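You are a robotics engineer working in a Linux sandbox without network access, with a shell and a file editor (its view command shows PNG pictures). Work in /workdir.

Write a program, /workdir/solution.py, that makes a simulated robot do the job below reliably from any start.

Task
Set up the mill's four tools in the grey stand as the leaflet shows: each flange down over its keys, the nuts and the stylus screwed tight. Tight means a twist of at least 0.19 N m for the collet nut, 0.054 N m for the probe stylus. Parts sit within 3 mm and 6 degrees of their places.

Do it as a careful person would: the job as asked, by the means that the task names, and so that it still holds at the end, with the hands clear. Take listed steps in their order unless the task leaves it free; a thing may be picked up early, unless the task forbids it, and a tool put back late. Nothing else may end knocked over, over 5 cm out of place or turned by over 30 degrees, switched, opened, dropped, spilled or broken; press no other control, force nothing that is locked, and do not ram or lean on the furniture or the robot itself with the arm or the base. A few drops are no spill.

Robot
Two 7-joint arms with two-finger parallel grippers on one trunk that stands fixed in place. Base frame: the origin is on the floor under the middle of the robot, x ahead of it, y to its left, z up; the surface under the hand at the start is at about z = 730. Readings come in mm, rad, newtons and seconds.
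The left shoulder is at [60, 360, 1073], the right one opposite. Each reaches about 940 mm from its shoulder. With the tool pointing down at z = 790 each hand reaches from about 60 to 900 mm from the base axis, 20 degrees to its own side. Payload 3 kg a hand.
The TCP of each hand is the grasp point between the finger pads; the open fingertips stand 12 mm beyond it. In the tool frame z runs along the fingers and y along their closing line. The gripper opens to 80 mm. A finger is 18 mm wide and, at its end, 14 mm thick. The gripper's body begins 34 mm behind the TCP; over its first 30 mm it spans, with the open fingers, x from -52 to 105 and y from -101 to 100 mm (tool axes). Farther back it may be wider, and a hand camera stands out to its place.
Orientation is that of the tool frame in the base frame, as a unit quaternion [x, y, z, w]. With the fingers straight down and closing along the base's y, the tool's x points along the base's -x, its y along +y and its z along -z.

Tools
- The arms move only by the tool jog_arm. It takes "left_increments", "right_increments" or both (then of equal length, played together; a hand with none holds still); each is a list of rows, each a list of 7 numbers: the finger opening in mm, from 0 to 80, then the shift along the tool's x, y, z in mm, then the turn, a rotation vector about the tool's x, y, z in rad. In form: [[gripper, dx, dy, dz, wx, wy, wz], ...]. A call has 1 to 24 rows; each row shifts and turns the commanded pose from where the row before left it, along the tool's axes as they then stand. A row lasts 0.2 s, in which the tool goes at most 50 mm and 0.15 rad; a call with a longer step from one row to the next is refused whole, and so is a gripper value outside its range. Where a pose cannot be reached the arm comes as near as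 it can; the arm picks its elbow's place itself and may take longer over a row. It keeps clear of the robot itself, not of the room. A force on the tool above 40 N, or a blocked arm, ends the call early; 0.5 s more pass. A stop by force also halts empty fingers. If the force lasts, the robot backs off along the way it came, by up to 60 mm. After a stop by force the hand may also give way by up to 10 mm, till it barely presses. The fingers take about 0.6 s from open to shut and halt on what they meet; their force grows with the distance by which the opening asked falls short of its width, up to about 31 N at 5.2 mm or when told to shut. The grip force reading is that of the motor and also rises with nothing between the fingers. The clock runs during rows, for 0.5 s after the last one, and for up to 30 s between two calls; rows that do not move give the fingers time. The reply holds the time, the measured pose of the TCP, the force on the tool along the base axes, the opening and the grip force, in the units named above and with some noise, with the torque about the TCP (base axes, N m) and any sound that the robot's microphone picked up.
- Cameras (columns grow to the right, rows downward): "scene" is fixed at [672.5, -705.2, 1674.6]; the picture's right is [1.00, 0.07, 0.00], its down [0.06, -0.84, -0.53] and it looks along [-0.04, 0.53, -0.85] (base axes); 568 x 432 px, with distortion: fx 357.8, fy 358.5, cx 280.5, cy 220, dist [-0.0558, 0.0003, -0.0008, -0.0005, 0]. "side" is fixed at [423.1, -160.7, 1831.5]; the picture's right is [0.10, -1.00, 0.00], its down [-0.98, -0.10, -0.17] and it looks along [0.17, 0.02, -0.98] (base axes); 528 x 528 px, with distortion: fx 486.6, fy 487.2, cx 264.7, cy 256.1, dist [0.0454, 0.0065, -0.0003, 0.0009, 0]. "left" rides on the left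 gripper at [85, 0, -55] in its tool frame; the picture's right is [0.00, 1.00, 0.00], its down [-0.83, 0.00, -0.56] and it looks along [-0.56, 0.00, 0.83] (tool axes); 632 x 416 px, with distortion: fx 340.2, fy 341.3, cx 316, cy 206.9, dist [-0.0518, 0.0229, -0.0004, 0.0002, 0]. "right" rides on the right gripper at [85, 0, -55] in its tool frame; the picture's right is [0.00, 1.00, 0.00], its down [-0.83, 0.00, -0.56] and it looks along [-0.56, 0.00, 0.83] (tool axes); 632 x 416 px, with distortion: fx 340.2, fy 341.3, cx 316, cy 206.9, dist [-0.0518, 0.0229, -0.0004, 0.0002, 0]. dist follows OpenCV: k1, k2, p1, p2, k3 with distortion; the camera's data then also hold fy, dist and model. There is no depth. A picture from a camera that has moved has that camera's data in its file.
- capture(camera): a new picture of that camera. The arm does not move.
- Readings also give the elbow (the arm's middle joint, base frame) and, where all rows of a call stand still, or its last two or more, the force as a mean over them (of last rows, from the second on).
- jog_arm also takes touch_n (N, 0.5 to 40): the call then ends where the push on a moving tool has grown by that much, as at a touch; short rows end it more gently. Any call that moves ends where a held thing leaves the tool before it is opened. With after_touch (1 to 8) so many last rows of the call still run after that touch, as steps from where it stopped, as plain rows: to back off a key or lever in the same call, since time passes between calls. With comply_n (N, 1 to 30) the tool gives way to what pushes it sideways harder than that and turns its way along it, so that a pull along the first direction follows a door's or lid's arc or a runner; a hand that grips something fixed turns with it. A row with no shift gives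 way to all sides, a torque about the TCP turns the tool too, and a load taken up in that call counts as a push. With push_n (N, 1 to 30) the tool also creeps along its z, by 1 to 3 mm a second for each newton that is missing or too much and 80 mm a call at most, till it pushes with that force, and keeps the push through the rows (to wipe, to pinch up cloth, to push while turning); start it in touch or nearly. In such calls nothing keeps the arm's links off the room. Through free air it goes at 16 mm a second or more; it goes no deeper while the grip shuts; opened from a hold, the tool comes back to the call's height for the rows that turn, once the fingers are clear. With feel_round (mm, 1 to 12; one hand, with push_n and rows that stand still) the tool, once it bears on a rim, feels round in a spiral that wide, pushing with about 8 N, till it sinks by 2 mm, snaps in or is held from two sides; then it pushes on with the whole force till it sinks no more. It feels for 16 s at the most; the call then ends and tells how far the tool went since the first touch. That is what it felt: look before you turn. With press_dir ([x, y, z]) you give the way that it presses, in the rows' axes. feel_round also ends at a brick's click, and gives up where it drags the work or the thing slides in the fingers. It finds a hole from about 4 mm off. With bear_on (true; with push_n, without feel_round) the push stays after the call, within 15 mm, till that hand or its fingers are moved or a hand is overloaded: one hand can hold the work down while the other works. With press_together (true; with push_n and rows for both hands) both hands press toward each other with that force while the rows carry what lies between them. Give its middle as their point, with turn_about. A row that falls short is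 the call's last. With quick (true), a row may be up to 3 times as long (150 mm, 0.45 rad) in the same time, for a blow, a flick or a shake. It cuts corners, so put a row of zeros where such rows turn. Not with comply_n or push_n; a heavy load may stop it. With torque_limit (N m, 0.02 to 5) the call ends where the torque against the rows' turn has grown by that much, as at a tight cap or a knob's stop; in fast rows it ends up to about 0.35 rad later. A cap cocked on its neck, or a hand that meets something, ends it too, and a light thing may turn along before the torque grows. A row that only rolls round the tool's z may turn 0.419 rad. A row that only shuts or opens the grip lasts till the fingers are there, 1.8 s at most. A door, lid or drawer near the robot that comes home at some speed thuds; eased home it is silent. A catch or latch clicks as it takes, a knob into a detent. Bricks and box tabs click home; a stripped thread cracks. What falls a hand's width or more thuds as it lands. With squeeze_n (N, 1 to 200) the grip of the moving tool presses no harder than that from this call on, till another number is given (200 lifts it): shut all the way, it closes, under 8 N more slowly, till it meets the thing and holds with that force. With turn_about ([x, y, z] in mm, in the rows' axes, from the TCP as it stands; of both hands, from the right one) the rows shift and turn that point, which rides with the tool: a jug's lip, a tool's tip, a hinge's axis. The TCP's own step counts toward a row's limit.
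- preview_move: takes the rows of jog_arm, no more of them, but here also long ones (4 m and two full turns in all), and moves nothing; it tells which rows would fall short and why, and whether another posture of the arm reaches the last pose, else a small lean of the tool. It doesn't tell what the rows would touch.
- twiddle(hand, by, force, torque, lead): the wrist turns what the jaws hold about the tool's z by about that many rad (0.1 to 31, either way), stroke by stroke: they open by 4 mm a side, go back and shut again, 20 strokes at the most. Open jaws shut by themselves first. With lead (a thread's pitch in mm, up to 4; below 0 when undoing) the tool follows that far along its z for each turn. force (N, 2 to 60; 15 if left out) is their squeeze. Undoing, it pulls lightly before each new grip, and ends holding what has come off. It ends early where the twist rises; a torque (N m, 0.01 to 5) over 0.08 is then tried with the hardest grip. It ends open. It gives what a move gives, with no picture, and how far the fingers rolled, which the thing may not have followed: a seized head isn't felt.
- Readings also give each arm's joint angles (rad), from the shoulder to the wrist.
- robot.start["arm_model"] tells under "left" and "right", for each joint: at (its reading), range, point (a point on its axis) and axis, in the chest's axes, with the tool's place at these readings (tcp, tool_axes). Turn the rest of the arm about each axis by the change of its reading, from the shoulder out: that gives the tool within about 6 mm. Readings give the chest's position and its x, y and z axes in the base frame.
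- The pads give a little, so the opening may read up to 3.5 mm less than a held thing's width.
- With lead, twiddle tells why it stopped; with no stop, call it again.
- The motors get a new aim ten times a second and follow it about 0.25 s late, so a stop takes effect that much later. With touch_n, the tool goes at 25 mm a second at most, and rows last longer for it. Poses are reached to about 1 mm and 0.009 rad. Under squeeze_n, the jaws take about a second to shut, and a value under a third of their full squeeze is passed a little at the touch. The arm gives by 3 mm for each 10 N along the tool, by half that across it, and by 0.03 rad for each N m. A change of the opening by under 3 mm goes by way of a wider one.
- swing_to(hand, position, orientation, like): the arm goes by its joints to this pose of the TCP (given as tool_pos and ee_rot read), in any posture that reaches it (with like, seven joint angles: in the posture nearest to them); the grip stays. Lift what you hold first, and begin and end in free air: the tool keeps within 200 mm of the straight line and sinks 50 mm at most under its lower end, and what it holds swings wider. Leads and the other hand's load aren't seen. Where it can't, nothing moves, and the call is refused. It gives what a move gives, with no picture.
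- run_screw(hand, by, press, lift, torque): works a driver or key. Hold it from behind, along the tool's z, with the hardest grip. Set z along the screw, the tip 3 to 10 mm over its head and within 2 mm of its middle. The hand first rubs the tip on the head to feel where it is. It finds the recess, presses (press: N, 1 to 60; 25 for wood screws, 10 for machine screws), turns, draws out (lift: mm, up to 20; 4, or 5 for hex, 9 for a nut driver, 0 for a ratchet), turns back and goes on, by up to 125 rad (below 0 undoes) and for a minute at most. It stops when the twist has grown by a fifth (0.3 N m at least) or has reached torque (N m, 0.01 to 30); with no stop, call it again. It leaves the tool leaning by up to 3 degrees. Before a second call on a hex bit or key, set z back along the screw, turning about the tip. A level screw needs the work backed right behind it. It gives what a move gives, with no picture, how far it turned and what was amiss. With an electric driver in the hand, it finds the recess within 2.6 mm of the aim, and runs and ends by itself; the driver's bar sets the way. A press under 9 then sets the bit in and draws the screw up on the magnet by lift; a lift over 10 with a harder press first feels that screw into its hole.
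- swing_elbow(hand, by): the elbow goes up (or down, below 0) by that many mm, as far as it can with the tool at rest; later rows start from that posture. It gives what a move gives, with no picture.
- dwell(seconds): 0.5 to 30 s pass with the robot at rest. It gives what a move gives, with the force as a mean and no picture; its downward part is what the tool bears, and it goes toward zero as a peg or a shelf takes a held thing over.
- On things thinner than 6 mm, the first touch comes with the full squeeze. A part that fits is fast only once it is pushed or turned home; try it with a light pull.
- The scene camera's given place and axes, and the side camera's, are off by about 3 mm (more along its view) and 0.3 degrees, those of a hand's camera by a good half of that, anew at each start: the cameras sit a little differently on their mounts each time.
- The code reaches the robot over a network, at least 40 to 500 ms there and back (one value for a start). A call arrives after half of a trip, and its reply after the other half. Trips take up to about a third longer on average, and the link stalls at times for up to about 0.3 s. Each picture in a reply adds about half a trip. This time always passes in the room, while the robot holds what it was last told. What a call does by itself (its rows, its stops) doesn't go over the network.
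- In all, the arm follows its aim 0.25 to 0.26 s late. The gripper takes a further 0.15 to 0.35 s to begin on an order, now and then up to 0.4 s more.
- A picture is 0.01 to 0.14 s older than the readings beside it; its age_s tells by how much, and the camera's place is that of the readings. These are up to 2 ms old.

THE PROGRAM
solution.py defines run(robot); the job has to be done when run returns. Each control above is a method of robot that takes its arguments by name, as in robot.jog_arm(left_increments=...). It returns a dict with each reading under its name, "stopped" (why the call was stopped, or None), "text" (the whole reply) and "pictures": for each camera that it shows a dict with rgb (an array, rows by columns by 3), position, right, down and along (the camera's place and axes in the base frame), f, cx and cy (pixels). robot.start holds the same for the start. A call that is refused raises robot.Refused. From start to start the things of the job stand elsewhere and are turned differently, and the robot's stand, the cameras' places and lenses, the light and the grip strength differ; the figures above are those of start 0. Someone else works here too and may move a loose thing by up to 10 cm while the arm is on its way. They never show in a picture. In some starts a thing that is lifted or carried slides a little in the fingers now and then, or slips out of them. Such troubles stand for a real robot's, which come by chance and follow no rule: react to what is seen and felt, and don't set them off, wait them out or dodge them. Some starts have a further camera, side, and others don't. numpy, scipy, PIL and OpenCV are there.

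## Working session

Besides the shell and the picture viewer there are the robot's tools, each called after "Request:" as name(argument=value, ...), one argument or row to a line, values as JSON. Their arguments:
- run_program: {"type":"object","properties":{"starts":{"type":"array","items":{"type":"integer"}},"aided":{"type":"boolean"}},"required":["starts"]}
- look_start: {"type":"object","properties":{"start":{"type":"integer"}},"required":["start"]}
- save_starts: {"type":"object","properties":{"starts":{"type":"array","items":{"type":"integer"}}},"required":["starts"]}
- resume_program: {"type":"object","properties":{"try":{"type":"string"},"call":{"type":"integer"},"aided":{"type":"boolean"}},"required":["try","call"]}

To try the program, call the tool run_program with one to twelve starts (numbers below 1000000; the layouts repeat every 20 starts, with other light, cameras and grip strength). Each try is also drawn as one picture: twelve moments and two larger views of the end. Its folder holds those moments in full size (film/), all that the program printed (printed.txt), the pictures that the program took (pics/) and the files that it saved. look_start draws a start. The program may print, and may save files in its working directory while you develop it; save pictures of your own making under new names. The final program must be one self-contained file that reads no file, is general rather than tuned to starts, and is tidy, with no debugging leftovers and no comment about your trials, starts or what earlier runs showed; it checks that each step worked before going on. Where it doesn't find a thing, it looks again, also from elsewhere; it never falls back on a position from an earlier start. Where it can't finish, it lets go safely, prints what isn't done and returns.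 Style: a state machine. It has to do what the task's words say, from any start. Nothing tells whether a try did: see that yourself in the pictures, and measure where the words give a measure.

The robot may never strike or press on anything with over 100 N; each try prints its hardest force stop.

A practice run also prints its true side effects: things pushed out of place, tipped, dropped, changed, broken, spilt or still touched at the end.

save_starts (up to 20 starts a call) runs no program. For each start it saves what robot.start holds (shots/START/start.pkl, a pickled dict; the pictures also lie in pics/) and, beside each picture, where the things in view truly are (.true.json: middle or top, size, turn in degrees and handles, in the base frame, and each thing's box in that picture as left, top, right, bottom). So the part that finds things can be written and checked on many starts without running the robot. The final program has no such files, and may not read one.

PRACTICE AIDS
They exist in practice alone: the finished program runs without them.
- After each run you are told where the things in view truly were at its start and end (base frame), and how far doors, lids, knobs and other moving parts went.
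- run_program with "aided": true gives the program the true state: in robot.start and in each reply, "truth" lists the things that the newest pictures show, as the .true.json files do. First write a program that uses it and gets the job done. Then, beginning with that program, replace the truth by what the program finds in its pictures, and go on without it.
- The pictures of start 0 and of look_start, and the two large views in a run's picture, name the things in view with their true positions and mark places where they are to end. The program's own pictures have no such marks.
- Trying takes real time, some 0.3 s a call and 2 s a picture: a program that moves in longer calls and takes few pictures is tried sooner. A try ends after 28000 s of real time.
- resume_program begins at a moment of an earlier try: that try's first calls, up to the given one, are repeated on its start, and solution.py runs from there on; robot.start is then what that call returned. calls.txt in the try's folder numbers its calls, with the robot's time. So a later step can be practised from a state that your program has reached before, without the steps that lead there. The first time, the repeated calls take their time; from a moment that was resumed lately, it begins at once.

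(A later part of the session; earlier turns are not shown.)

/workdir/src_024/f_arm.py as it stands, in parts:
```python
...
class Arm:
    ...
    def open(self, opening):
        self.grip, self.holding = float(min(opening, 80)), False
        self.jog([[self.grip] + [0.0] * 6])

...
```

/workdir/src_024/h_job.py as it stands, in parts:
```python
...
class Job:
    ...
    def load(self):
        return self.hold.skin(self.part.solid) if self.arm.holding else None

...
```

Request:
run_program(
  starts=[50,51,52,53,54,55,56,57,58,59,60,61],
)

```text
start 50: the program ran to its end; ended at 1467 s after 717 calls; force stops 0; side effects: none; picture: runs/024_start50/film.png
truly, at the start (base frame, mm): collet chuck middle [559.0, 173.0, 808.0], turned -65.0 degrees; large collet middle [547.0, -512.0, 763.0], turned -90.0 degrees; end mill middle [667.0, -446.0, 771.0], turned -90.0 degrees; collet chuck middle [559.0, 91.0, 808.0], turned -125.0 degrees; medium collet middle [547.0, -570.0, 763.0], turned -90.0 degrees; chamfer mill middle [667.0, -490.0, 769.0], turned -90.0 degrees; collet chuck middle [641.0, 91.0, 808.0], turned -30.0 degrees; small collet middle [547.0, -454.0, 763.0], turned -90.0 degrees; twist drill middle [667.0, -534.0, 774.0], turned -90.0 degrees; touch probe middle [641.0, 173.0, 818.0], turned -75.0 degrees; collet nut middle [600.0, -453.0, 766.0], turned -89.0 degrees; collet nut middle [611.0, -517.0, 766.0], turned -85.0 degrees; collet nut middle [603.0, -586.0, 766.0], turned -89.0 degrees; probe stylus middle [667.0, -578.0, 771.0], turned -90.0 degrees; setting block middle [730.0, 418.0, 748.0], turned 0.0 degrees; toe strap middle [581.0, 433.0, 737.0], turned 3.0 degrees
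truly, at the end (base frame, mm): collet chuck middle [670.0, -231.0, 808.0], turned -91.0 degrees; large collet middle [670.0, -68.0, 878.0], turned -121.0 degrees; end mill middle [670.0, -68.0, 897.0], turned -127.0 degrees; collet chuck middle [670.0, -149.0, 808.0], turned -91.0 degrees; medium collet middle [670.0, -149.0, 878.0], turned -110.0 degrees; chamfer mill middle [670.0, -149.0, 895.0], turned -119.0 degrees; collet chuck middle [670.0, -68.0, 808.0], turned -91.0 degrees; small collet middle [670.0, -231.0, 878.0], turned -114.0 degrees; twist drill middle [670.0, -231.0, 900.0], turned -114.0 degrees; touch probe middle [670.0, -313.0, 818.0], turned -91.0 degrees; collet nut middle [670.0, -68.0, 885.0], turned -88.0 degrees; collet nut middle [670.0, -149.0, 885.0], turned 41.0 degrees; collet nut middle [670.0, -231.0, 884.0], turned -127.0 degrees; probe stylus middle [670.0, -313.0, 919.0], turned -90.0 degrees; leaflet middle [964.0, -183.0, 863.0], turned -94.0 degrees; toe strap middle [581.0, 505.0, 737.0], turned -2.0 degrees
Trouble in carry (chuck): it slipped out of the fingers
Trouble in straighten (chuck): it slipped out of the fingers
clock 1466.7 calls 717 pictures 88

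start 51: the program ran to its end; ended at 1251 s after 689 calls; force stops 0; side effects: none; picture: runs/024_start51/film.png
truly, at the start (base frame, mm): collet chuck middle [559.0, 173.0, 808.0], turned -65.0 degrees; large collet middle [547.0, -512.0, 763.0], turned -90.0 degrees; end mill middle [667.0, -446.0, 771.0], turned -90.0 degrees; collet chuck middle [559.0, 91.0, 808.0], turned -125.0 degrees; medium collet middle [547.0, -570.0, 763.0], turned -90.0 degrees; chamfer mill middle [667.0, -490.0, 769.0], turned -90.0 degrees; collet chuck middle [641.0, 91.0, 808.0], turned -30.0 degrees; small collet middle [547.0, -454.0, 763.0], turned -90.0 degrees; twist drill middle [667.0, -534.0, 774.0], turned -90.0 degrees; touch probe middle [641.0, 173.0, 818.0], turned -75.0 degrees; collet nut middle [606.0, -453.0, 766.0], turned -87.0 degrees; collet nut middle [607.0, -512.0, 766.0], turned -90.0 degrees; collet nut middle [596.0, -579.0, 766.0], turned -93.0 degrees; probe stylus middle [667.0, -578.0, 771.0], turned -90.0 degrees; setting block middle [730.0, 418.0, 748.0], turned 0.0 degrees; toe strap middle [581.0, 433.0, 737.0], turned 3.0 degrees
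truly, at the end (base frame, mm): collet chuck middle [670.0, -231.0, 808.0], turned -91.0 degrees; large collet middle [670.0, -68.0, 878.0], turned -117.0 degrees; end mill middle [669.0, -67.0, 897.0], turned -128.0 degrees; collet chuck middle [670.0, -148.0, 808.0], turned -90.0 degrees; medium collet middle [670.0, -148.0, 878.0], turned -107.0 degrees; chamfer mill middle [670.0, -148.0, 895.0], turned -114.0 degrees; collet chuck middle [670.0, -67.0, 808.0], turned -91.0 degrees; small collet middle [670.0, -232.0, 878.0], turned -116.0 degrees; twist drill middle [670.0, -232.0, 900.0], turned 124.0 degrees; touch probe middle [670.0, -314.0, 818.0], turned -91.0 degrees; collet nut middle [670.0, -67.0, 885.0], turned -81.0 degrees; collet nut middle [670.0, -148.0, 885.0], turned 34.0 degrees; collet nut middle [670.0, -231.0, 884.0], turned -113.0 degrees; probe stylus middle [670.0, -314.0, 919.0], turned -90.0 degrees; toe strap middle [581.0, 505.0, 737.0], turned -2.0 degrees; toe strap middle [581.0, 433.0, 737.0], turned 3.0 degrees
Trouble in carry (drill): it slipped out of the fingers
clock 1250.7 calls 689 pictures 76

start 52: the program ran to its end; ended at 21 s after 11 calls; force stops 1, the hardest at 40 N; side effects: none; picture: runs/024_start52/film.png
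truly, at the start (base frame, mm): collet chuck middle [559.0, 173.0, 808.0], turned -65.0 degrees; large collet middle [547.0, -512.0, 763.0], turned -90.0 degrees; end mill middle [667.0, -446.0, 771.0], turned -90.0 degrees; collet chuck middle [559.0, 91.0, 808.0], turned -125.0 degrees; medium collet middle [547.0, -570.0, 763.0], turned -90.0 degrees; chamfer mill middle [667.0, -490.0, 769.0], turned -90.0 degrees; collet chuck middle [641.0, 91.0, 808.0], turned -30.0 degrees; small collet middle [547.0, -454.0, 763.0], turned -90.0 degrees; twist drill middle [667.0, -534.0, 774.0], turned -90.0 degrees; touch probe middle [641.0, 173.0, 818.0], turned -75.0 degrees; collet nut middle [609.0, -449.0, 766.0], turned -87.0 degrees; collet nut middle [602.0, -512.0, 766.0], turned -92.0 degrees; collet nut middle [601.0, -574.0, 766.0], turned -87.0 degrees; probe stylus middle [667.0, -578.0, 771.0], turned -90.0 degrees; setting block middle [730.0, 418.0, 748.0], turned 0.0 degrees; toe strap middle [581.0, 433.0, 737.0], turned 3.0 degrees
truly, at the end (base frame, mm): collet chuck middle [559.0, 173.0, 808.0], turned -65.0 degrees; large collet middle [547.0, -512.0, 763.0], turned -90.0 degrees; end mill middle [667.0, -446.0, 771.0], turned -90.0 degrees; collet chuck middle [559.0, 91.0, 808.0], turned -125.0 degrees; medium collet middle [547.0, -570.0, 763.0], turned -90.0 degrees; chamfer mill middle [667.0, -490.0, 769.0], turned -90.0 degrees; collet chuck middle [641.0, 91.0, 808.0], turned -30.0 degrees; small collet middle [547.0, -454.0, 763.0], turned -90.0 degrees; twist drill middle [667.0, -534.0, 774.0], turned -90.0 degrees; touch probe middle [641.0, 173.0, 818.0], turned -75.0 degrees; collet nut middle [609.0, -449.0, 766.0], turned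 -87.0 degrees; collet nut middle [602.0, -512.0, 766.0], turned -92.0 degrees; collet nut middle [601.0, -574.0, 766.0], turned -87.0 degrees; probe stylus middle [667.0, -578.0, 771.0], turned -90.0 degrees; toe strap middle [581.0, 505.0, 737.0], turned -2.0 degrees; leaflet middle [972.0, -208.0, 863.0], turned -82.0 degrees
Trouble in calibrate: the arm was stopped (blocked)
Not done: the chuck of pocket 1
Not done: the chuck of pocket 2
Not done: the chuck of pocket 3
Not done: the probe of pocket 4
Not done: the red collet of pocket 1
Not done: the green collet of pocket 2
Not done: the blue collet of pocket 3
Not done: the end mill of pocket 1
Not done: the chamfer mill of pocket 2
Not done: the drill of pocket 3
Not done: the nut of pocket 1
Not done: the nut of pocket 2
Not done: the nut of pocket 3
Not done: the stylus of pocket 4
clock 20.6 calls 11 pictures 3

start 53: the program ran to its end; ended at 1106 s after 630 calls; force stops 0; side effects: none; picture: runs/024_start53/film.png
truly, at the start (base frame, mm): collet chuck middle [559.0, 173.0, 808.0], turned -65.0 degrees; large collet middle [547.0, -512.0, 763.0], turned -90.0 degrees; end mill middle [667.0, -446.0, 771.0], turned -90.0 degrees; collet chuck middle [559.0, 91.0, 808.0], turned -125.0 degrees; medium collet middle [547.0, -570.0, 763.0], turned -90.0 degrees; chamfer mill middle [667.0, -490.0, 769.0], turned -90.0 degrees; collet chuck middle [641.0, 91.0, 808.0], turned -30.0 degrees; small collet middle [547.0, -454.0, 763.0], turned -90.0 degrees; twist drill middle [667.0, -534.0, 774.0], turned -90.0 degrees; touch probe middle [641.0, 173.0, 818.0], turned -75.0 degrees; collet nut middle [607.0, -448.0, 766.0], turned -90.0 degrees; collet nut middle [600.0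, -506.0, 766.0], turned -87.0 degrees; collet nut middle [605.0, -570.0, 766.0], turned -87.0 degrees; probe stylus middle [667.0, -578.0, 771.0], turned -90.0 degrees; setting block middle [730.0, 418.0, 748.0], turned 0.0 degrees; toe strap middle [581.0, 433.0, 737.0], turned 3.0 degrees
truly, at the end (base frame, mm): collet chuck middle [670.0, -231.0, 808.0], turned -91.0 degrees; large collet middle [670.0, -67.0, 878.0], turned -112.0 degrees; end mill middle [670.0, -67.0, 897.0], turned -125.0 degrees; collet chuck middle [670.0, -149.0, 808.0], turned -91.0 degrees; medium collet middle [670.0, -149.0, 878.0], turned -110.0 degrees; chamfer mill middle [670.0, -149.0, 895.0], turned -119.0 degrees; collet chuck middle [670.0, -67.0, 808.0], turned -91.0 degrees; small collet middle [670.0, -232.0, 878.0], turned -115.0 degrees; twist drill middle [670.0, -232.0, 900.0], turned -114.0 degrees; touch probe middle [670.0, -313.0, 818.0], turned -91.0 degrees; collet nut middle [670.0, -67.0, 885.0], turned -84.0 degrees; collet nut middle [670.0, -149.0, 885.0], turned 16.0 degrees; collet nut middle [670.0, -231.0, 884.0], turned -103.0 degrees; probe stylus middle [670.0, -313.0, 919.0], turned -91.0 degrees; leaflet middle [931.0, -189.0, 863.0], turned -84.0 degrees; toe strap middle [581.0, 505.0, 737.0], turned -2.0 degrees
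clock 1106.4 calls 630 pictures 65

start 54: the program ran to its end; ended at 1308 s after 733 calls; force stops 0; side effects: none; picture: runs/024_start54/film.png
truly, at the start (base frame, mm): collet chuck middle [559.0, 173.0, 808.0], turned -65.0 degrees; large collet middle [547.0, -512.0, 763.0], turned -90.0 degrees; end mill middle [667.0, -446.0, 771.0], turned -90.0 degrees; collet chuck middle [559.0, 91.0, 808.0], turned -125.0 degrees; medium collet middle [547.0, -570.0, 763.0], turned -90.0 degrees; chamfer mill middle [667.0, -490.0, 769.0], turned -90.0 degrees; collet chuck middle [641.0, 91.0, 808.0], turned -30.0 degrees; small collet middle [547.0, -454.0, 763.0], turned -90.0 degrees; twist drill middle [667.0, -534.0, 774.0], turned -90.0 degrees; touch probe middle [641.0, 173.0, 818.0], turned -75.0 degrees; collet nut middle [614.0, -446.0, 766.0], turned -78.0 degrees; collet nut middle [613.0, -509.0, 766.0], turned -87.0 degrees; collet nut middle [598.0, -583.0, 766.0], turned -88.0 degrees; probe stylus middle [667.0, -578.0, 771.0], turned -90.0 degrees; leaflet middle [944.0, -212.0, 863.0], turned -80.0 degrees; toe strap middle [581.0, 433.0, 737.0], turned 3.0 degrees
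truly, at the end (base frame, mm): collet chuck middle [670.0, -231.0, 808.0], turned -91.0 degrees; large collet middle [670.0, -67.0, 878.0], turned -121.0 degrees; end mill middle [671.0, -67.0, 897.0], turned -139.0 degrees; collet chuck middle [670.0, -148.0, 808.0], turned -91.0 degrees; medium collet middle [670.0, -148.0, 878.0], turned -108.0 degrees; chamfer mill middle [670.0, -148.0, 895.0], turned -117.0 degrees; collet chuck middle [670.0, -67.0, 808.0], turned -91.0 degrees; small collet middle [670.0, -231.0, 878.0], turned -114.0 degrees; twist drill middle [670.0, -232.0, 900.0], turned -113.0 degrees; touch probe middle [670.0, -313.0, 818.0], turned -91.0 degrees; collet nut middle [670.0, -67.0, 884.0], turned -77.0 degrees; collet nut middle [670.0, -148.0, 885.0], turned 38.0 degrees; collet nut middle [670.0, -231.0, 884.0], turned -134.0 degrees; probe stylus middle [670.0, -313.0, 919.0], turned -91.0 degrees; leaflet middle [944.0, -212.0, 863.0], turned -80.0 degrees; toe strap middle [581.0, 505.0, 737.0], turned -2.0 degrees
clock 1307.6 calls 733 pictures 113

start 55: the program ran to its end; ended at 1587 s after 851 calls; force stops 7, the hardest at 52 N; side effects: none; picture: runs/024_start55/film.png
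truly, at the start (base frame, mm): collet chuck middle [559.0, 173.0, 808.0], turned -65.0 degrees; large collet middle [547.0, -512.0, 763.0], turned -90.0 degrees; end mill middle [667.0, -446.0, 771.0], turned -90.0 degrees; collet chuck middle [559.0, 91.0, 808.0], turned -125.0 degrees; medium collet middle [547.0, -570.0, 763.0], turned -90.0 degrees; chamfer mill middle [667.0, -490.0, 769.0], turned -90.0 degrees; collet chuck middle [641.0, 91.0, 808.0], turned -30.0 degrees; small collet middle [547.0, -454.0, 763.0], turned -90.0 degrees; twist drill middle [667.0, -534.0, 774.0], turned -90.0 degrees; touch probe middle [641.0, 173.0, 818.0], turned -75.0 degrees; collet nut middle [611.0, -439.0, 766.0], turned -86.0 degrees; collet nut middle [621.0, -515.0, 766.0], turned -95.0 degrees; collet nut middle [601.0, -576.0, 766.0], turned -96.0 degrees; probe stylus middle [667.0, -578.0, 771.0], turned -90.0 degrees; toe strap middle [581.0, 433.0, 737.0], turned 3.0 degrees; setting block middle [730.0, 418.0, 748.0], turned 0.0 degrees
truly, at the end (base frame, mm): collet chuck middle [670.0, -230.0, 808.0], turned -91.0 degrees; large collet middle [670.0, -66.0, 878.0], turned -124.0 degrees; end mill middle [669.0, -66.0, 897.0], turned 63.0 degrees; collet chuck middle [670.0, -149.0, 808.0], turned -91.0 degrees; medium collet middle [670.0, -149.0, 878.0], turned -108.0 degrees; chamfer mill middle [670.0, -149.0, 895.0], turned -117.0 degrees; collet chuck middle [670.0, -67.0, 808.0], turned -91.0 degrees; small collet middle [670.0, -230.0, 878.0], turned -114.0 degrees; twist drill middle [670.0, -230.0, 900.0], turned -114.0 degrees; touch probe middle [642.0, 173.0, 818.0], turned -66.0 degrees; collet nut middle [670.0, -67.0, 884.0],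 turned -68.0 degrees; collet nut middle [670.0, -149.0, 885.0], turned 162.0 degrees; collet nut middle [670.0, -230.0, 884.0], turned 78.0 degrees; probe stylus middle [667.0, -578.0, 771.0], turned -90.0 degrees; toe strap middle [581.0, 505.0, 737.0], turned -2.0 degrees; toe strap middle [581.0, 433.0, 737.0], turned 3.0 degrees
Trouble in locate (chuck): the arm was stopped (blocked)
Trouble in locate (chuck): the arm was stopped (blocked)
Trouble in lift (chuck): it slipped out of the fingers
Trouble in locate (probe): the arm was stopped (blocked)
Trouble in locate (probe): the arm was stopped (blocked)
Trouble in locate (probe): the arm was stopped (blocked)
Trouble in locate (probe): the arm was stopped (blocked)
Trouble in locate (probe): the arm was stopped (blocked)
Trouble in lift (end mill): it slipped out of the fingers
Trouble in carry (nut): it slipped out of the fingers
Trouble in carry (nut): it slipped out of the fingers
Not done: the probe of pocket 4
Not done: the stylus of pocket 4
clock 1586.9 calls 851 pictures 175

start 56: the program ran to its end; ended at 1151 s after 628 calls; force stops 1, the hardest at 40 N; side effects: none; picture: runs/024_start56/film.png
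truly, at the start (base frame, mm): collet chuck middle [559.0, 173.0, 808.0], turned -65.0 degrees; large collet middle [547.0, -512.0, 763.0], turned -90.0 degrees; end mill middle [667.0, -446.0, 771.0], turned -90.0 degrees; collet chuck middle [559.0, 91.0, 808.0], turned -125.0 degrees; medium collet middle [547.0, -570.0, 763.0], turned -90.0 degrees; chamfer mill middle [667.0, -490.0, 769.0], turned -90.0 degrees; collet chuck middle [641.0, 91.0, 808.0], turned -30.0 degrees; small collet middle [547.0, -454.0, 763.0], turned -90.0 degrees; twist drill middle [667.0, -534.0, 774.0], turned -90.0 degrees; touch probe middle [641.0, 173.0, 818.0], turned -75.0 degrees; collet nut middle [607.0, -448.0, 766.0], turned -90.0 degrees; collet nut middle [607.0, -512.0, 766.0], turned -90.0 degrees; collet nut middle [602.0, -584.0, 766.0], turned -88.0 degrees; probe stylus middle [667.0, -578.0, 771.0], turned -90.0 degrees; setting block middle [730.0, 418.0, 748.0], turned 0.0 degrees; toe strap middle [581.0, 433.0, 737.0], turned 3.0 degrees
truly, at the end (base frame, mm): collet chuck middle [670.0, -230.0, 808.0], turned -91.0 degrees; large collet middle [671.0, -66.0, 878.0], turned -121.0 degrees; end mill middle [671.0, -66.0, 897.0], turned -131.0 degrees; collet chuck middle [670.0, -148.0, 808.0], turned -91.0 degrees; medium collet middle [670.0, -148.0, 878.0], turned -107.0 degrees; chamfer mill middle [670.0, -148.0, 895.0], turned -118.0 degrees; collet chuck middle [670.0, -66.0, 808.0], turned -91.0 degrees; small collet middle [670.0, -230.0, 878.0], turned -116.0 degrees; twist drill middle [670.0, -230.0, 900.0], turned -114.0 degrees; touch probe middle [670.0, -313.0, 818.0], turned -91.0 degrees; collet nut middle [670.0, -66.0, 885.0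], turned -84.0 degrees; collet nut middle [670.0, -148.0, 885.0], turned 35.0 degrees; collet nut middle [670.0, -230.0, 885.0], turned -116.0 degrees; probe stylus middle [670.0, -313.0, 919.0], turned -90.0 degrees; toe strap middle [581.0, 505.0, 737.0], turned -2.0 degrees; toe strap middle [581.0, 433.0, 737.0], turned 3.0 degrees
Trouble in insert (blue collet): the arm was stopped (blocked)
clock 1151.1 calls 628 pictures 66

start 57: the program ran to its end; ended at 22 s after 11 calls; force stops 1, the hardest at 40 N; side effects: none; picture: runs/024_start57/film.png
truly, at the start (base frame, mm): collet chuck middle [559.0, 173.0, 808.0], turned -65.0 degrees; large collet middle [547.0, -512.0, 763.0], turned -90.0 degrees; end mill middle [667.0, -446.0, 771.0], turned -90.0 degrees; collet chuck middle [559.0, 91.0, 808.0], turned -125.0 degrees; medium collet middle [547.0, -570.0, 763.0], turned -90.0 degrees; chamfer mill middle [667.0, -490.0, 769.0], turned -90.0 degrees; collet chuck middle [641.0, 91.0, 808.0], turned -30.0 degrees; small collet middle [547.0, -454.0, 763.0], turned -90.0 degrees; twist drill middle [667.0, -534.0, 774.0], turned -90.0 degrees; touch probe middle [641.0, 173.0, 818.0], turned -75.0 degrees; collet nut middle [605.0, -453.0, 766.0], turned -88.0 degrees; collet nut middle [612.0, -512.0, 766.0], turned -90.0 degrees; collet nut middle [614.0, -580.0, 766.0], turned -102.0 degrees; probe stylus middle [667.0, -578.0, 771.0], turned -90.0 degrees; toe strap middle [581.0, 433.0, 737.0], turned 3.0 degrees
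truly, at the end (base frame, mm): collet chuck middle [559.0, 173.0, 808.0], turned -65.0 degrees; large collet middle [547.0, -512.0, 763.0], turned -90.0 degrees; end mill middle [667.0, -446.0, 771.0], turned -90.0 degrees; collet chuck middle [559.0, 91.0, 808.0], turned -125.0 degrees; medium collet middle [547.0, -570.0, 763.0], turned -90.0 degrees; chamfer mill middle [667.0, -490.0, 769.0], turned -90.0 degrees; collet chuck middle [641.0, 91.0, 808.0], turned -30.0 degrees; small collet middle [547.0, -454.0, 763.0], turned -90.0 degrees; twist drill middle [667.0, -534.0, 774.0], turned -90.0 degrees; touch probe middle [641.0, 173.0, 818.0], turned -75.0 degrees; collet nut middle [605.0, -453.0, 766.0], turned -88.0 degrees; collet nut middle [612.0, -512.0, 766.0], turned -90.0 degrees; collet nut middle [614.0, -580.0, 766.0], turned -102.0 degrees; probe stylus middle [667.0, -578.0, 771.0], turned -90.0 degrees; leaflet middle [887.0, -76.0, 863.0], turned -110.0 degrees; toe strap middle [581.0, 505.0, 737.0], turned -2.0 degrees
Trouble in calibrate: the arm was stopped (blocked)
Not done: the chuck of pocket 1
Not done: the chuck of pocket 2
Not done: the chuck of pocket 3
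Not done: the probe of pocket 4
Not done: the red collet of pocket 1
Not done: the green collet of pocket 2
Not done: the blue collet of pocket 3
Not done: the end mill of pocket 1
Not done: the chamfer mill of pocket 2
Not done: the drill of pocket 3
Not done: the nut of pocket 1
Not done: the nut of pocket 2
Not done: the nut of pocket 3
Not done: the stylus of pocket 4
clock 21.5 calls 11 pictures 3

start 58: the program ran to its end; ended at 1299 s after 716 calls; force stops 0; side effects: none; picture: runs/024_start58/film.png
truly, at the start (base frame, mm): collet chuck middle [559.0, 173.0, 808.0], turned -65.0 degrees; large collet middle [547.0, -512.0, 763.0], turned -90.0 degrees; end mill middle [667.0, -446.0, 771.0], turned -90.0 degrees; collet chuck middle [559.0, 91.0, 808.0], turned -125.0 degrees; medium collet middle [547.0, -570.0, 763.0], turned -90.0 degrees; chamfer mill middle [667.0, -490.0, 769.0], turned -90.0 degrees; collet chuck middle [641.0, 91.0, 808.0], turned -30.0 degrees; small collet middle [547.0, -454.0, 763.0], turned -90.0 degrees; twist drill middle [667.0, -534.0, 774.0], turned -90.0 degrees; touch probe middle [641.0, 173.0, 818.0], turned -75.0 degrees; collet nut middle [597.0, -440.0, 766.0], turned -92.0 degrees; collet nut middle [618.0, -500.0, 766.0], turned -86.0 degrees; collet nut middle [610.0, -573.0, 766.0], turned -82.0 degrees; probe stylus middle [667.0, -578.0, 771.0], turned -90.0 degrees; setting block middle [730.0, 418.0, 748.0], turned 0.0 degrees; toe strap middle [581.0, 433.0, 737.0], turned 3.0 degrees
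truly, at the end (base frame, mm): collet chuck middle [670.0, -232.0, 808.0], turned -91.0 degrees; large collet middle [670.0, -68.0, 878.0], turned -169.0 degrees; end mill middle [671.0, -68.0, 897.0], turned -123.0 degrees; collet chuck middle [670.0, -149.0, 808.0], turned -91.0 degrees; medium collet middle [670.0, -149.0, 878.0], turned -107.0 degrees; chamfer mill middle [670.0, -149.0, 895.0], turned -118.0 degrees; collet chuck middle [670.0, -68.0, 808.0], turned -91.0 degrees; small collet middle [670.0, -232.0, 878.0], turned -110.0 degrees; twist drill middle [670.0, -231.0, 900.0], turned -115.0 degrees; touch probe middle [670.0, -313.0, 818.0], turned -90.0 degrees; collet nut middle [670.0, -68.0, 885.0], turned -91.0 degrees; collet nut middle [670.0, -149.0, 884.0], turned 33.0 degrees; collet nut middle [670.0, -232.0, 884.0], turned -179.0 degrees; probe stylus middle [670.0, -313.0, 919.0], turned -66.0 degrees; toe strap middle [581.0, 505.0, 737.0], turned -2.0 degrees; toe strap middle [581.0, 433.0, 737.0], turned 3.0 degrees
Trouble in carry (red collet): it slipped out of the fingers
Trouble in carry (nut): it slipped out of the fingers
Trouble in carry (stylus): it slipped out of the fingers
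clock 1298.6 calls 716 pictures 87

start 59: the program ran to its end; ended at 1175 s after 639 calls; force stops 0; side effects: none; picture: runs/024_start59/film.png
truly, at the start (base frame, mm): collet chuck middle [559.0, 173.0, 808.0], turned -65.0 degrees; large collet middle [547.0, -512.0, 763.0], turned -90.0 degrees; end mill middle [667.0, -446.0, 771.0], turned -90.0 degrees; collet chuck middle [559.0, 91.0, 808.0], turned -125.0 degrees; medium collet middle [547.0, -570.0, 763.0], turned -90.0 degrees; chamfer mill middle [667.0, -490.0, 769.0], turned -90.0 degrees; collet chuck middle [641.0, 91.0, 808.0], turned -30.0 degrees; small collet middle [547.0, -454.0, 763.0], turned -90.0 degrees; twist drill middle [667.0, -534.0, 774.0], turned -90.0 degrees; touch probe middle [641.0, 173.0, 818.0], turned -75.0 degrees; collet nut middle [611.0, -450.0, 766.0], turned -94.0 degrees; collet nut middle [622.0, -517.0, 766.0], turned -85.0 degrees; collet nut middle [598.0, -583.0, 766.0], turned -93.0 degrees; probe stylus middle [667.0, -578.0, 771.0], turned -90.0 degrees; toe strap middle [581.0, 433.0, 737.0], turned 3.0 degrees
truly, at the end (base frame, mm): collet chuck middle [670.0, -232.0, 808.0], turned -91.0 degrees; large collet middle [670.0, -67.0, 878.0], turned -110.0 degrees; end mill middle [670.0, -67.0, 897.0], turned -121.0 degrees; collet chuck middle [670.0, -150.0, 808.0], turned -91.0 degrees; medium collet middle [670.0, -150.0, 878.0], turned -107.0 degrees; chamfer mill middle [670.0, -150.0, 895.0], turned -118.0 degrees; collet chuck middle [670.0, -67.0, 808.0], turned -91.0 degrees; small collet middle [670.0, -232.0, 878.0], turned -120.0 degrees; twist drill middle [670.0, -232.0, 900.0], turned -118.0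 degrees; touch probe middle [670.0, -314.0, 818.0], turned -91.0 degrees; collet nut middle [670.0, -67.0, 885.0], turned -88.0 degrees; collet nut middle [670.0, -150.0, 885.0], turned 40.0 degrees; collet nut middle [670.0, -232.0, 884.0], turned -130.0 degrees; probe stylus middle [670.0, -314.0, 919.0], turned -91.0 degrees; toe strap middle [581.0, 505.0, 737.0], turned -2.0 degrees; toe strap middle [581.0, 433.0, 737.0], turned 3.0 degrees
clock 1174.7 calls 639 pictures 67

start 60: the program ran to its end; ended at 1308 s after 729 calls; force stops 2, the hardest at 43 N; side effects: none; picture: runs/024_start60/film.png
truly, at the start (base frame, mm): collet chuck middle [559.0, 173.0, 808.0], turned -65.0 degrees; large collet middle [547.0, -512.0, 763.0], turned -90.0 degrees; end mill middle [667.0, -446.0, 771.0], turned -90.0 degrees; collet chuck middle [559.0, 91.0, 808.0], turned -125.0 degrees; medium collet middle [547.0, -570.0, 763.0], turned -90.0 degrees; chamfer mill middle [667.0, -490.0, 769.0], turned -90.0 degrees; collet chuck middle [641.0, 91.0, 808.0], turned -30.0 degrees; small collet middle [547.0, -454.0, 763.0], turned -90.0 degrees; twist drill middle [667.0, -534.0, 774.0], turned -90.0 degrees; touch probe middle [641.0, 173.0, 818.0], turned -75.0 degrees; collet nut middle [602.0, -449.0, 766.0], turned -93.0 degrees; collet nut middle [596.0, -516.0, 766.0], turned -90.0 degrees; collet nut middle [607.0, -576.0, 766.0], turned -90.0 degrees; probe stylus middle [667.0, -578.0, 771.0], turned -90.0 degrees; toe strap middle [581.0, 433.0, 737.0], turned 3.0 degrees
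truly, at the end (base frame, mm): collet chuck middle [670.0, -231.0, 808.0], turned -91.0 degrees; large collet middle [670.0, -68.0, 878.0], turned -125.0 degrees; end mill middle [670.0, -68.0, 897.0], turned -133.0 degrees; collet chuck middle [670.0, -149.0, 808.0], turned -90.0 degrees; medium collet middle [670.0, -149.0, 878.0], turned -107.0 degrees; chamfer mill middle [670.0, -149.0, 895.0], turned -114.0 degrees; collet chuck middle [670.0, -67.0, 808.0], turned -91.0 degrees; small collet middle [670.0, -231.0, 878.0], turned -115.0 degrees; twist drill middle [670.0, -231.0, 900.0], turned -115.0 degrees; touch probe middle [670.0, -312.0, 818.0], turned -91.0 degrees; collet nut middle [670.0, -67.0, 885.0], turned -76.0 degrees; collet nut middle [670.0, -149.0, 885.0], turned 6.0 degrees; collet nut middle [670.0, -231.0, 884.0], turned -115.0 degrees; probe stylus middle [670.0, -312.0, 919.0], turned -87.0 degrees; toe strap middle [581.0, 505.0, 737.0], turned -2.0 degrees; toe strap middle [581.0, 433.0, 737.0], turned 3.0 degrees
Trouble in locate (chuck): the arm was stopped (blocked)
Trouble in locate (probe): the arm was stopped (blocked)
clock 1307.9 calls 729 pictures 102

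start 61: the program ran to its end; ended at 1134 s after 618 calls; force stops 0; side effects: none; picture: runs/024_start61/film.png
truly, at the start (base frame, mm): collet chuck middle [559.0, 173.0, 808.0], turned -65.0 degrees; large collet middle [547.0, -512.0, 763.0], turned -90.0 degrees; end mill middle [667.0, -446.0, 771.0], turned -90.0 degrees; collet chuck middle [559.0, 91.0, 808.0], turned -125.0 degrees; medium collet middle [547.0, -570.0, 763.0], turned -90.0 degrees; chamfer mill middle [667.0, -490.0, 769.0], turned -90.0 degrees; collet chuck middle [641.0, 91.0, 808.0], turned -30.0 degrees; small collet middle [547.0, -454.0, 763.0], turned -90.0 degrees; twist drill middle [667.0, -534.0, 774.0], turned -90.0 degrees; touch probe middle [641.0, 173.0, 818.0], turned -75.0 degrees; collet nut middle [596.0, -454.0, 766.0], turned -90.0 degrees; collet nut middle [607.0, -512.0, 766.0], turned -90.0 degrees; collet nut middle [622.0, -581.0, 766.0], turned -86.0 degrees; probe stylus middle [667.0, -578.0, 771.0], turned -90.0 degrees; setting block middle [730.0, 418.0, 748.0], turned 0.0 degrees; toe strap middle [581.0, 433.0, 737.0], turned 3.0 degrees
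truly, at the end (base frame, mm): collet chuck middle [670.0, -231.0, 808.0], turned -91.0 degrees; large collet middle [670.0, -67.0, 878.0], turned -113.0 degrees; end mill middle [670.0, -67.0, 897.0], turned -121.0 degrees; collet chuck middle [670.0, -148.0, 808.0], turned -91.0 degrees; medium collet middle [670.0, -148.0, 878.0], turned -109.0 degrees; chamfer mill middle [670.0, -148.0, 895.0], turned -145.0 degrees; collet chuck middle [670.0, -67.0, 808.0], turned -91.0 degrees; small collet middle [670.0, -231.0, 878.0], turned -115.0 degrees; twist drill middle [670.0, -231.0, 900.0], turned -115.0 degrees; touch probe middle [670.0, -312.0, 818.0], turned -91.0 degrees; collet nut middle [670.0, -67.0, 884.0], turned -98.0 degrees; collet nut middle [670.0, -148.0, 885.0], turned 13.0 degrees; collet nut middle [670.0, -231.0, 885.0], turned 151.0 degrees; probe stylus middle [670.0, -312.0, 919.0], turned -90.0 degrees; toe strap middle [581.0, 505.0, 737.0], turned -2.0 degrees; toe strap middle [581.0, 433.0, 737.0], turned 3.0 degrees
clock 1133.6 calls 618 pictures 66
```

```bash
cd /workdir && cat runs/024_start52/log.txt | cut -c1-330; echo; cat runs/024_start57/log.txt | cut -c1-330; python story.py 024_
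```

```text
   0.0 #0 STATE survey None att 0
      4.2 #2 6  [ 599.5 -481.  1100.7] yaw 0 p -20 F [-0.1, 0.2, -0.4] Tz 0.0 op 79.9 j7 -0.204 
      4.2 #3 picture 0
      6.7 #4 7  [ 599.  -179.4 1100.6] yaw 0 p -20 F [0.0, -0.1, 0.1] Tz -0.02 op 79.9 j7 0.293 
      6.7 #5 picture 1
      9.2 #6 7  [ 589.9   91.1 1099.7] yaw 0 p -20 F [1.0, -1.5, 0.0] Tz -0.03 op 79.9 j7 0.721 
      9.2 #7 picture 2
   9.2 #7 STATE calibrate None att 0
     13.9 #8 11  [ 644.  -190.6  862.7] yaw 0 p -0 F [0.5, 0.8, 0.3] Tz 0.01 op 0.0 j7 0.312 
     17.0 #9 18 {'touch_n': 4} [ 642.4 -190.8  836.3] yaw 0 p 0 F [0.0, 0.0, 0.6] Tz 0.0 op 10.1 j7 0.316 ['stopped in row 12 (right hand): the force on the tool passed its limit at 40 N (the readings are from after th']
  TROUBLE Trouble('the arm was stopped (blocked)')
  17.0 #9 STATE finish None att 0
     18.4 #10 1  [ 642.4 -190.9  836.2] yaw 0 p 0 F [0.8, 0.6, -0.2] Tz -0.02 op 18.2 j7 0.316 
     20.6 #11 7  [ 642.6 -191.3 1029.4] yaw 0 p 0 F [-0.1, -0.5, -0.1] Tz 0.03 op 18.2 j7 0.297 

   0.0 #0 STATE survey None att 0
      4.7 #2 6  [ 600.6 -482.7 1099.4] yaw -0 p -20 F [0.5, 0.8, 0.6] Tz 0.02 op 80.0 j7 -0.209 
      4.7 #3 picture 0
      7.8 #4 7  [ 599.5 -181.3 1098.8] yaw -0 p -20 F [0.3, -0.1, 0.7] Tz 0.04 op 80.0 j7 0.286 
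      7.8 #5 picture 1
     10.2 #6 7  [ 588.6   89.4 1101. ] yaw -0 p -20 F [-0.3, -0.7, -0.5] Tz -0.02 op 80.0 j7 0.717 
     10.2 #7 picture 2
  10.2 #7 STATE calibrate None att 0
     15.4 #8 11  [ 642.1 -188.5  861.2] yaw 0 p 0 F [0.3, -0.2, 1.1] Tz 0.0 op 0.0 j7 0.311 
     18.3 #9 18 {'touch_n': 4} [ 641.7 -189.3  836.6] yaw 0 p 0 F [-1.3, 0.0, -0.4] Tz 0.01 op 0.0 j7 0.311 ['stopped in row 12 (right hand): the force on the tool passed its limit at 40 N (the readings are from after th']
  TROUBLE Trouble('the arm was stopped (blocked)')
  18.3 #9 STATE finish None att 0
     19.4 #10 1  [ 641.6 -189.3  836.5] yaw 0 p 0 F [0.5, -0.1, 0.6] Tz 0.02 op 7.9 j7 0.312 
     21.5 #11 7  [ 641.1 -188.5 1028.4] yaw 0 p 0 F [0.3, -0.1, -0.3] Tz -0.02 op 7.9 j7 0.297 
== runs/024_start50 clock 1463.7
  99.8 ('chuck', 1) !!it slipped out of the fingers@121.7 search [548,-172,756] t76 b-90(no truth) G(94,0,r-15) !!it slipped out of the fingers@191.8 miss search [571,-191,756] t76 b-82(no truth) lay(8,15,r-14) [534,-231,756] t76 b-178(no truth) G(6,0,r-15) held p-30.2 held p-30.2 [670,-150,816](no truth) G(18,0) [670,-148,809](no truth)
== runs/024_start51 clock 1248.3
  421.9 ('drill', 2) !!it slipped out of the fingers@446.9 search [525,-285,734] t90 b92(no truth) lay(-48,15) [526,-232,734] t90 b179(no truth) G(179,-15) [671,-231,900](no truth)
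runs/024_start52   TROUBLE Trouble('the arm was stopped (blocked)')
== runs/024_start52 clock 17.0
== runs/024_start53 clock 1104.1
== runs/024_start54 clock 1305.1
  136.3 ('chuck', 2) G(66,2) held p0.0 [670,-232,809](no truth)
  214.5 ('probe', 3) miss miss miss miss search miss miss miss miss miss search miss miss [640,173,817](no truth) G(20,-1) held p0.0 [670,-313,818](no truth)
== runs/024_start55 clock 1584.5
  131.9 ('chuck', 2) !!the arm was stopped (blocked)@164.9 miss !!the arm was stopped (blocked)@183.6 miss miss miss search miss miss miss miss [559,175,808](no truth) G(102,2) !!it slipped out of the fingers@292.1 [558,174,809](no truth) G(-53,-1) [670,-231,808](no truth)
  350.4 ('probe', 3) miss miss miss miss search miss miss miss miss miss search miss miss miss miss miss search miss miss miss miss miss search miss !!the arm was stopped (blocked)@646.7 !!the arm was stopped (blocked)@660.2 !!the arm was stopped (blocked)@672.2 !!the arm was stopped (blocked)@682.8 !!the arm was stopped (blocked)@693.3 **GIVE UP**
  804.2 ('end mill', 0) !!it slipped out of the fingers@818.2 [667,-445,771](no truth) G(0,0) [671,-67,896](no truth)
  1095.1 ('nut', 1) !!it slipped out of the fingers@1112.2 search [521,-164,742](no truth) G(20,0) screw [670,-149,885](no truth)
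  1308.0 ('nut', 2) !!it slipped out of the fingers@1327.8 search [554,-178,742](no truth) G(144,-35) screw [670,-230,885](no truth)
== runs/024_start56 clock 1148.6
  317.6 ('blue collet', 2) !!the arm was stopped (blocked)@339.6 [670,-230,878](no truth)
runs/024_start57   TROUBLE Trouble('the arm was stopped (blocked)')
== runs/024_start57 clock 18.3
== runs/024_start58 clock 1296.3
  226.2 ('red collet', 0) !!it slipped out of the fingers@241.8 search [508,-154,742] t82 b89(no truth) G(89,-50) held p32.4 [670,-68,878](no truth)
  521.8 ('nut', 0) !!it slipped out of the fingers@537.3 search [511,-245,742](no truth) G(20,0) screw [670,-68,885](no truth)
  1107.1 ('stylus', 3) !!it slipped out of the fingers@1125.4 search [561,-314,754](no truth) G(0,0) screw [670,-313,919](no truth)
== runs/024_start59 clock 1172.0
== runs/024_start60 clock 1305.7
  128.6 ('chuck', 2) miss !!the arm was stopped (blocked)@176.4 [559,173,808](no truth) G(10,0) [670,-231,808](no truth)
  236.9 ('probe', 3) miss miss miss !!the arm was stopped (blocked)@296.3 miss search miss miss [644,174,818](no truth) G(14,3) held p0.0 [669,-313,825](no truth) G(32,0) [670,-312,818](no truth)
== runs/024_start61 clock 1131.1
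```

View /workdir/runs/024_start52/film.png

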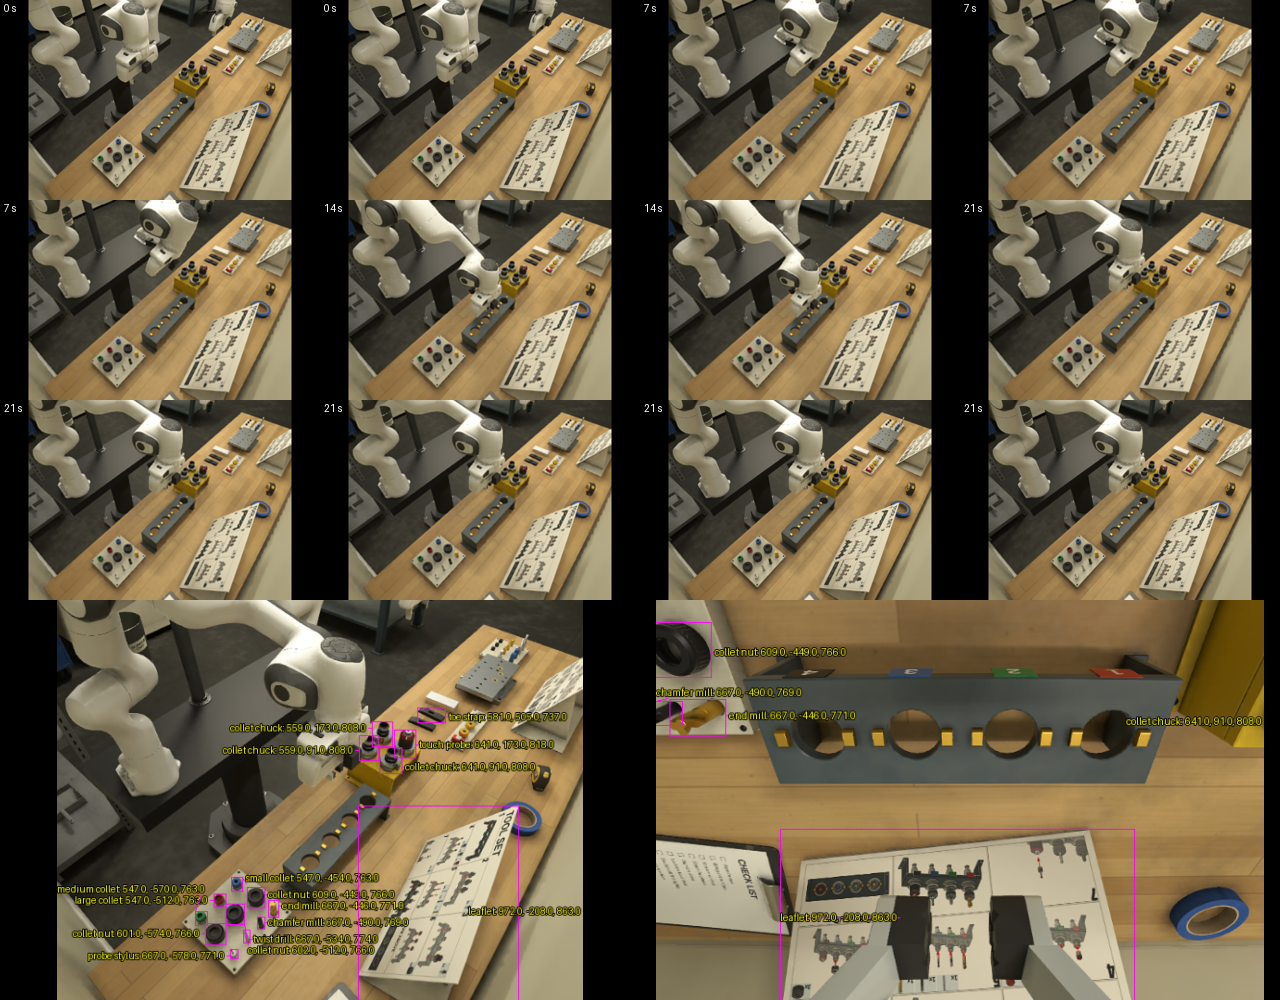

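```bash
cd /workdir && python - <<'E'
import pickle,glob,re
for d in ['024_start52','024_start57','024_start53']:
    s,C=pickle.load(open(f'runs/{d}/calls.pkl','rb'))
    n,k,r=C[8]
    print(d,k['right_increments'][:2],r['text'][:900].replace('\n',' | '));print()
E
for f in runs/02[024]_*/log.txt runs/01[5-9]_*/log.txt; do echo -n "$f "; grep -m1 "touch_n': 4" $f | cut -c1-150; done | awk '{print $1,$7,$8,$9,$10,$16,$17,$18,$19,$22,$23}' | tail -50
```

```text
024_start52 [[0.0, 0.0, 0.0, 2.5, 0.0, 0.0, 0.0], [0.0, 0.0, 0.0, 2.5, 0.0, 0.0, 0.0]] clock: 17.0 | left_tool_pos: [450.9, 479.3, 1098.8] | left_ee_rot: [0.0, 1.0, 0.0, 0.0] | left_force: [0.1, 0.2, -0.3] | left_ft_torque: [0.0, -0.01, 0.01] | left_opening: 80.2 | left_finger_force: 0.0 | left_joint angles: [-0.094, -0.456, -0.183, 2.454, -0.089, 1.138, -0.222] | left_elbow: [-6.2, 370.6, 1395.9] | right_tool_pos: [642.4, -190.8, 836.3] | right_ee_rot: [0.0, 1.0, -0.001, 0.0] | right_force: [0.0, 0.0, 0.6] | right_ft_torque: [-0.02, 0.02, 0.0] | right_opening: 10.1 | right_finger_force: 0.1 | right_joint angles: [0.227, 0.517, 0.056, 2.004, -0.051, 0.623, 0.316] | right_elbow: [284.0, -304.4, 1306.7] | right joints allow a turn about the tool's z of: [2.443, -4.538] | chest position: [-0.3, 0.1, 1073.0] | chest axes: [[1.0, 0.0, 0.0], [0.0, 1.0, 0.0], [0.0, 0.0, 1.0]] | stops so far: 1, the hardest at 40 N | stopped in row 12 (right hand): the force on the tool passed its limit at 40 N (the readings are from afte

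024_start57 [[0.0, 0.0, 0.0, 2.5, 0.0, 0.0, 0.0], [0.0, 0.0, 0.0, 2.5, 0.0, 0.0, 0.0]] clock: 18.3 | left_tool_pos: [450.6, 477.9, 1099.2] | left_ee_rot: [0.0, 1.0, 0.0, 0.0] | left_force: [0.1, -0.4, 0.1] | left_ft_torque: [0.03, -0.01, 0.0] | left_opening: 80.2 | left_finger_force: 0.0 | left_joint angles: [-0.031, -0.463, -0.237, 2.454, -0.115, 1.141, -0.194] | left_elbow: [-8.9, 377.5, 1393.6] | right_tool_pos: [641.7, -189.3, 836.6] | right_ee_rot: [-0.001, 1.0, 0.001, 0.002] | right_force: [-1.3, 0.0, -0.4] | right_ft_torque: [0.03, 0.02, 0.01] | right_opening: 0.0 | right_finger_force: 28.2 | right_joint angles: [0.236, 0.513, 0.051, 2.007, -0.042, 0.618, 0.311] | right_elbow: [278.8, -302.6, 1307.3] | right joints allow a turn about the tool's z of: [2.443, -4.538] | chest position: [-0.1, 0.1, 1073.1] | chest axes: [[1.0, 0.0, 0.0], [0.0, 1.0, 0.0], [0.0, 0.0, 1.0]] | stops so far: 1, the hardest at 40 N | stopped in row 12 (right hand): the force on the tool passed its limit at 40 N (the readings are fro

024_start53 [[0.0, 0.0, 0.0, 2.5, 0.0, 0.0, 0.0], [0.0, 0.0, 0.0, 2.5, 0.0, 0.0, 0.0]] clock: 18.5 | left_tool_pos: [450.4, 479.9, 1099.7] | left_ee_rot: [0.0, 1.0, 0.0, 0.0] | left_force: [-0.1, -1.0, 0.1] | left_ft_torque: [-0.02, -0.02, 0.0] | left_opening: 80.0 | left_finger_force: 0.0 | left_joint angles: [-0.058, -0.461, -0.216, 2.452, -0.105, 1.141, -0.208] | left_elbow: [-6.3, 374.8, 1390.3] | right_tool_pos: [641.2, -188.8, 836.3] | right_ee_rot: [-0.002, 1.0, 0.0, -0.001] | right_force: [-0.3, -0.7, -1.0] | right_ft_torque: [-0.02, 0.01, 0.01] | right_opening: 0.0 | right_finger_force: 18.3 | right_joint angles: [0.246, 0.515, 0.04, 2.005, -0.033, 0.623, 0.305] | right_elbow: [278.8, -300.5, 1306.6] | right joints allow a turn about the tool's z of: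 [2.443, -4.538] | chest position: [-0.1, -0.0, 1072.8] | chest axes: [[1.0, 0.0, 0.0], [0.0, 1.0, 0.0], [0.0, 0.0, 1.0]] | stopped in row 12 (right hand): the force on the tool changed by as much as was asked; the commanded pose now lies on the row's line, 

runs/020_start14/log.txt [ 642.2 -191.2 836.5] [0.0, -0.9, -0.2] Tz 0.0 j7
runs/020_start15/log.txt [ 639. -189.5 836.4] [-0.1, -0.2, 0.2] Tz 0.0 j7
runs/020_start16/log.txt [ 642.9 -192.4 836.5] [-0.3, 0.2, 0.9] Tz 0.3 j7
runs/020_start17/log.txt [ 641.7 -191.7 836.4] [-0.8, 0.4, 0.3] Tz 0.0 j7
runs/020_start18/log.txt [ 639.5 -189.3 836.2] [0.2, 0.3, -0.3] Tz 0.0 j7
runs/020_start19/log.txt [ 642. -189.2 836.3] [0.8, 0.6, 0.1] Tz 0.3 j7
runs/020_start21/log.txt [ 640.1 -189.3 836.2] [-0.1, -0.7, 0.1] Tz 0.0 j7
runs/020_start25/log.txt [ 641.1 -190.8 836.6] [-0.6, 0.2, 0.4] Tz 0.0 j7
runs/022_start40/log.txt [ 642.4 -190. 836.3] [-0.6, 0.0, -0.5] Tz 0.0 j7
runs/022_start41/log.txt [ 644.5 -188.8 836.4] [0.7, -0.3, -0.7] Tz 0.0 j7
runs/022_start42/log.txt [ 642.9 -191.3 836.2] [-0.2, -0.6, 0.3] Tz 0.0 j7
runs/022_start43/log.txt [ 643.1 -187.8 836.4] [-0.3, -0.5, -1.0] Tz 0.0 j7
runs/022_start44/log.txt [ 641. -190.5 836.2] [0.4, -0.2, -0.7] Tz 0.0 j7
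runs/022_start45/log.txt [ 642.1 -188.5 836.2] [1.1, 0.0, -1.5] Tz 0.1 j7
runs/022_start46/log.txt [ 643. -187.3 836.3] [0.6, 0.3, 0.4] Tz 0.0 j7
runs/022_start47/log.txt [ 643.9 -188.1 836.2] [-0.3, 0.3, 0.5] Tz 0.0 j7
runs/022_start48/log.txt [ 641.1 -191.8 836.4] [0.1, 0.4, 0.4] Tz 0.0 j7
runs/022_start49/log.txt [ 643.1 -188. 836.5] [-0.2, -0.5, -0.1] Tz 0.0 j7
runs/024_start50/log.txt [ 644.8 -191.7 836.2] [0.2, 0.0, -0.2] Tz 0.0 j7
runs/024_start51/log.txt [ 641.4 -191.8 836.4] [0.1, -1.0, 1.0] Tz 0.0 j7
runs/024_start52/log.txt [ 642.4 -190.8 836.3] [0.0, 0.0, 0.6] Tz 10.1 j7
runs/024_start53/log.txt [ 641.2 -188.8 836.3] [-0.3, -0.7, -1.0] Tz 0.0 j7
runs/024_start54/log.txt [ 641.8 -189.9 836.5] [0.3, 0.2, -0.3] Tz 0.1 j7
runs/024_start55/log.txt [ 640.8 -191.2 836.3] [0.3, 0.5, -0.5] Tz 0.0 j7
runs/024_start56/log.txt [ 643.1 -190.2 836.4] [-0.2, -1.3, -0.3] Tz 0.1 j7
runs/024_start57/log.txt [ 641.7 -189.3 836.6] [-1.3, 0.0, -0.4] Tz 0.0 j7
runs/024_start58/log.txt [ 642.1 -191.5 836.4] [0.5, -0.6, 0.1] Tz 0.0 j7
runs/024_start59/log.txt [ 642.6 -190. 836.3] [-0.4, 0.4, 0.8] Tz 0.0 j7
runs/024_start60/log.txt [ 639.9 -188.7 836.3] [-0.6, 0.1, 0.0] Tz 0.0 j7
runs/024_start61/log.txt [ 642.8 -189.8 836.3] [-0.1, 0.2, 0.0] Tz 0.0 j7
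runs/015_start0/log.txt [ 559.4 -249.6 742.4] [0.0, -0.1, 0.5] Tz 0.0 j7
runs/016_start1/log.txt [ 641.4 -190.9 836.3] [0.1, 0.7, -0.2] Tz 0.1 j7
runs/016_start10/log.txt [ 642.8 -188.7 836.2] [0.0, 0.0, -1.1] Tz 0.1 j7
runs/016_start11/log.txt [ 642.4 -191.3 836.5] [-0.6, 0.1, 0.0] Tz 0.1 j7
runs/016_start12/log.txt [ 641.5 -188.7 836.1] [0.0, 0.7, 0.0] Tz 0.0 j7
runs/016_start13/log.txt [ 644.7 -189.2 836.2] [-0.8, -0.5, 0.6] Tz 0.1 j7
runs/016_start2/log.txt [ 643.5 -192.7 836.3] [-0.3, 0.1, 0.2] Tz 0.0 j7
runs/016_start3/log.txt [ 643.5 -189.2 836.1] [-0.2, -0.6, 0.8] Tz 0.0 j7
runs/016_start5/log.txt [ 639.4 -190.3 836.3] [0.5, 0.6, -0.1] Tz 0.0 j7
runs/016_start8/log.txt [ 643.9 -191.6 836.3] [-0.4, 0.3, 0.4] Tz 0.1 j7
runs/016_start9/log.txt [ 640.1 -192. 836.4] [-0.5, 0.0, 0.3] Tz 0.0 j7
runs/017_start13/log.txt {'touch_n': 4} [ 640.1 -0 F [0.2, 0.1, 0.0 op
runs/019_start2/log.txt [ 643.6 -192.9 836.3] [-0.1, 0.1, -0.5] Tz 0.1 j7
runs/019_start4/log.txt [ 644. -191.3 836.3] [-0.6, 0.4, 0.2] Tz 0.1 j7
runs/019_start7/log.txt [ 642.1 -190.5 836.4] [-0.1, 0.2, -0.6] Tz 0.2 j7
runs/019_start8/log.txt [ 643.9 -191.4 836.3] [-0.5, 0.3, 0.4] Tz 0.1 j7
runs/019_start9/log.txt [ 640.4 -191.9 836.5] [-0.5, 0.0, 0.3] Tz 0.0 j7
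```

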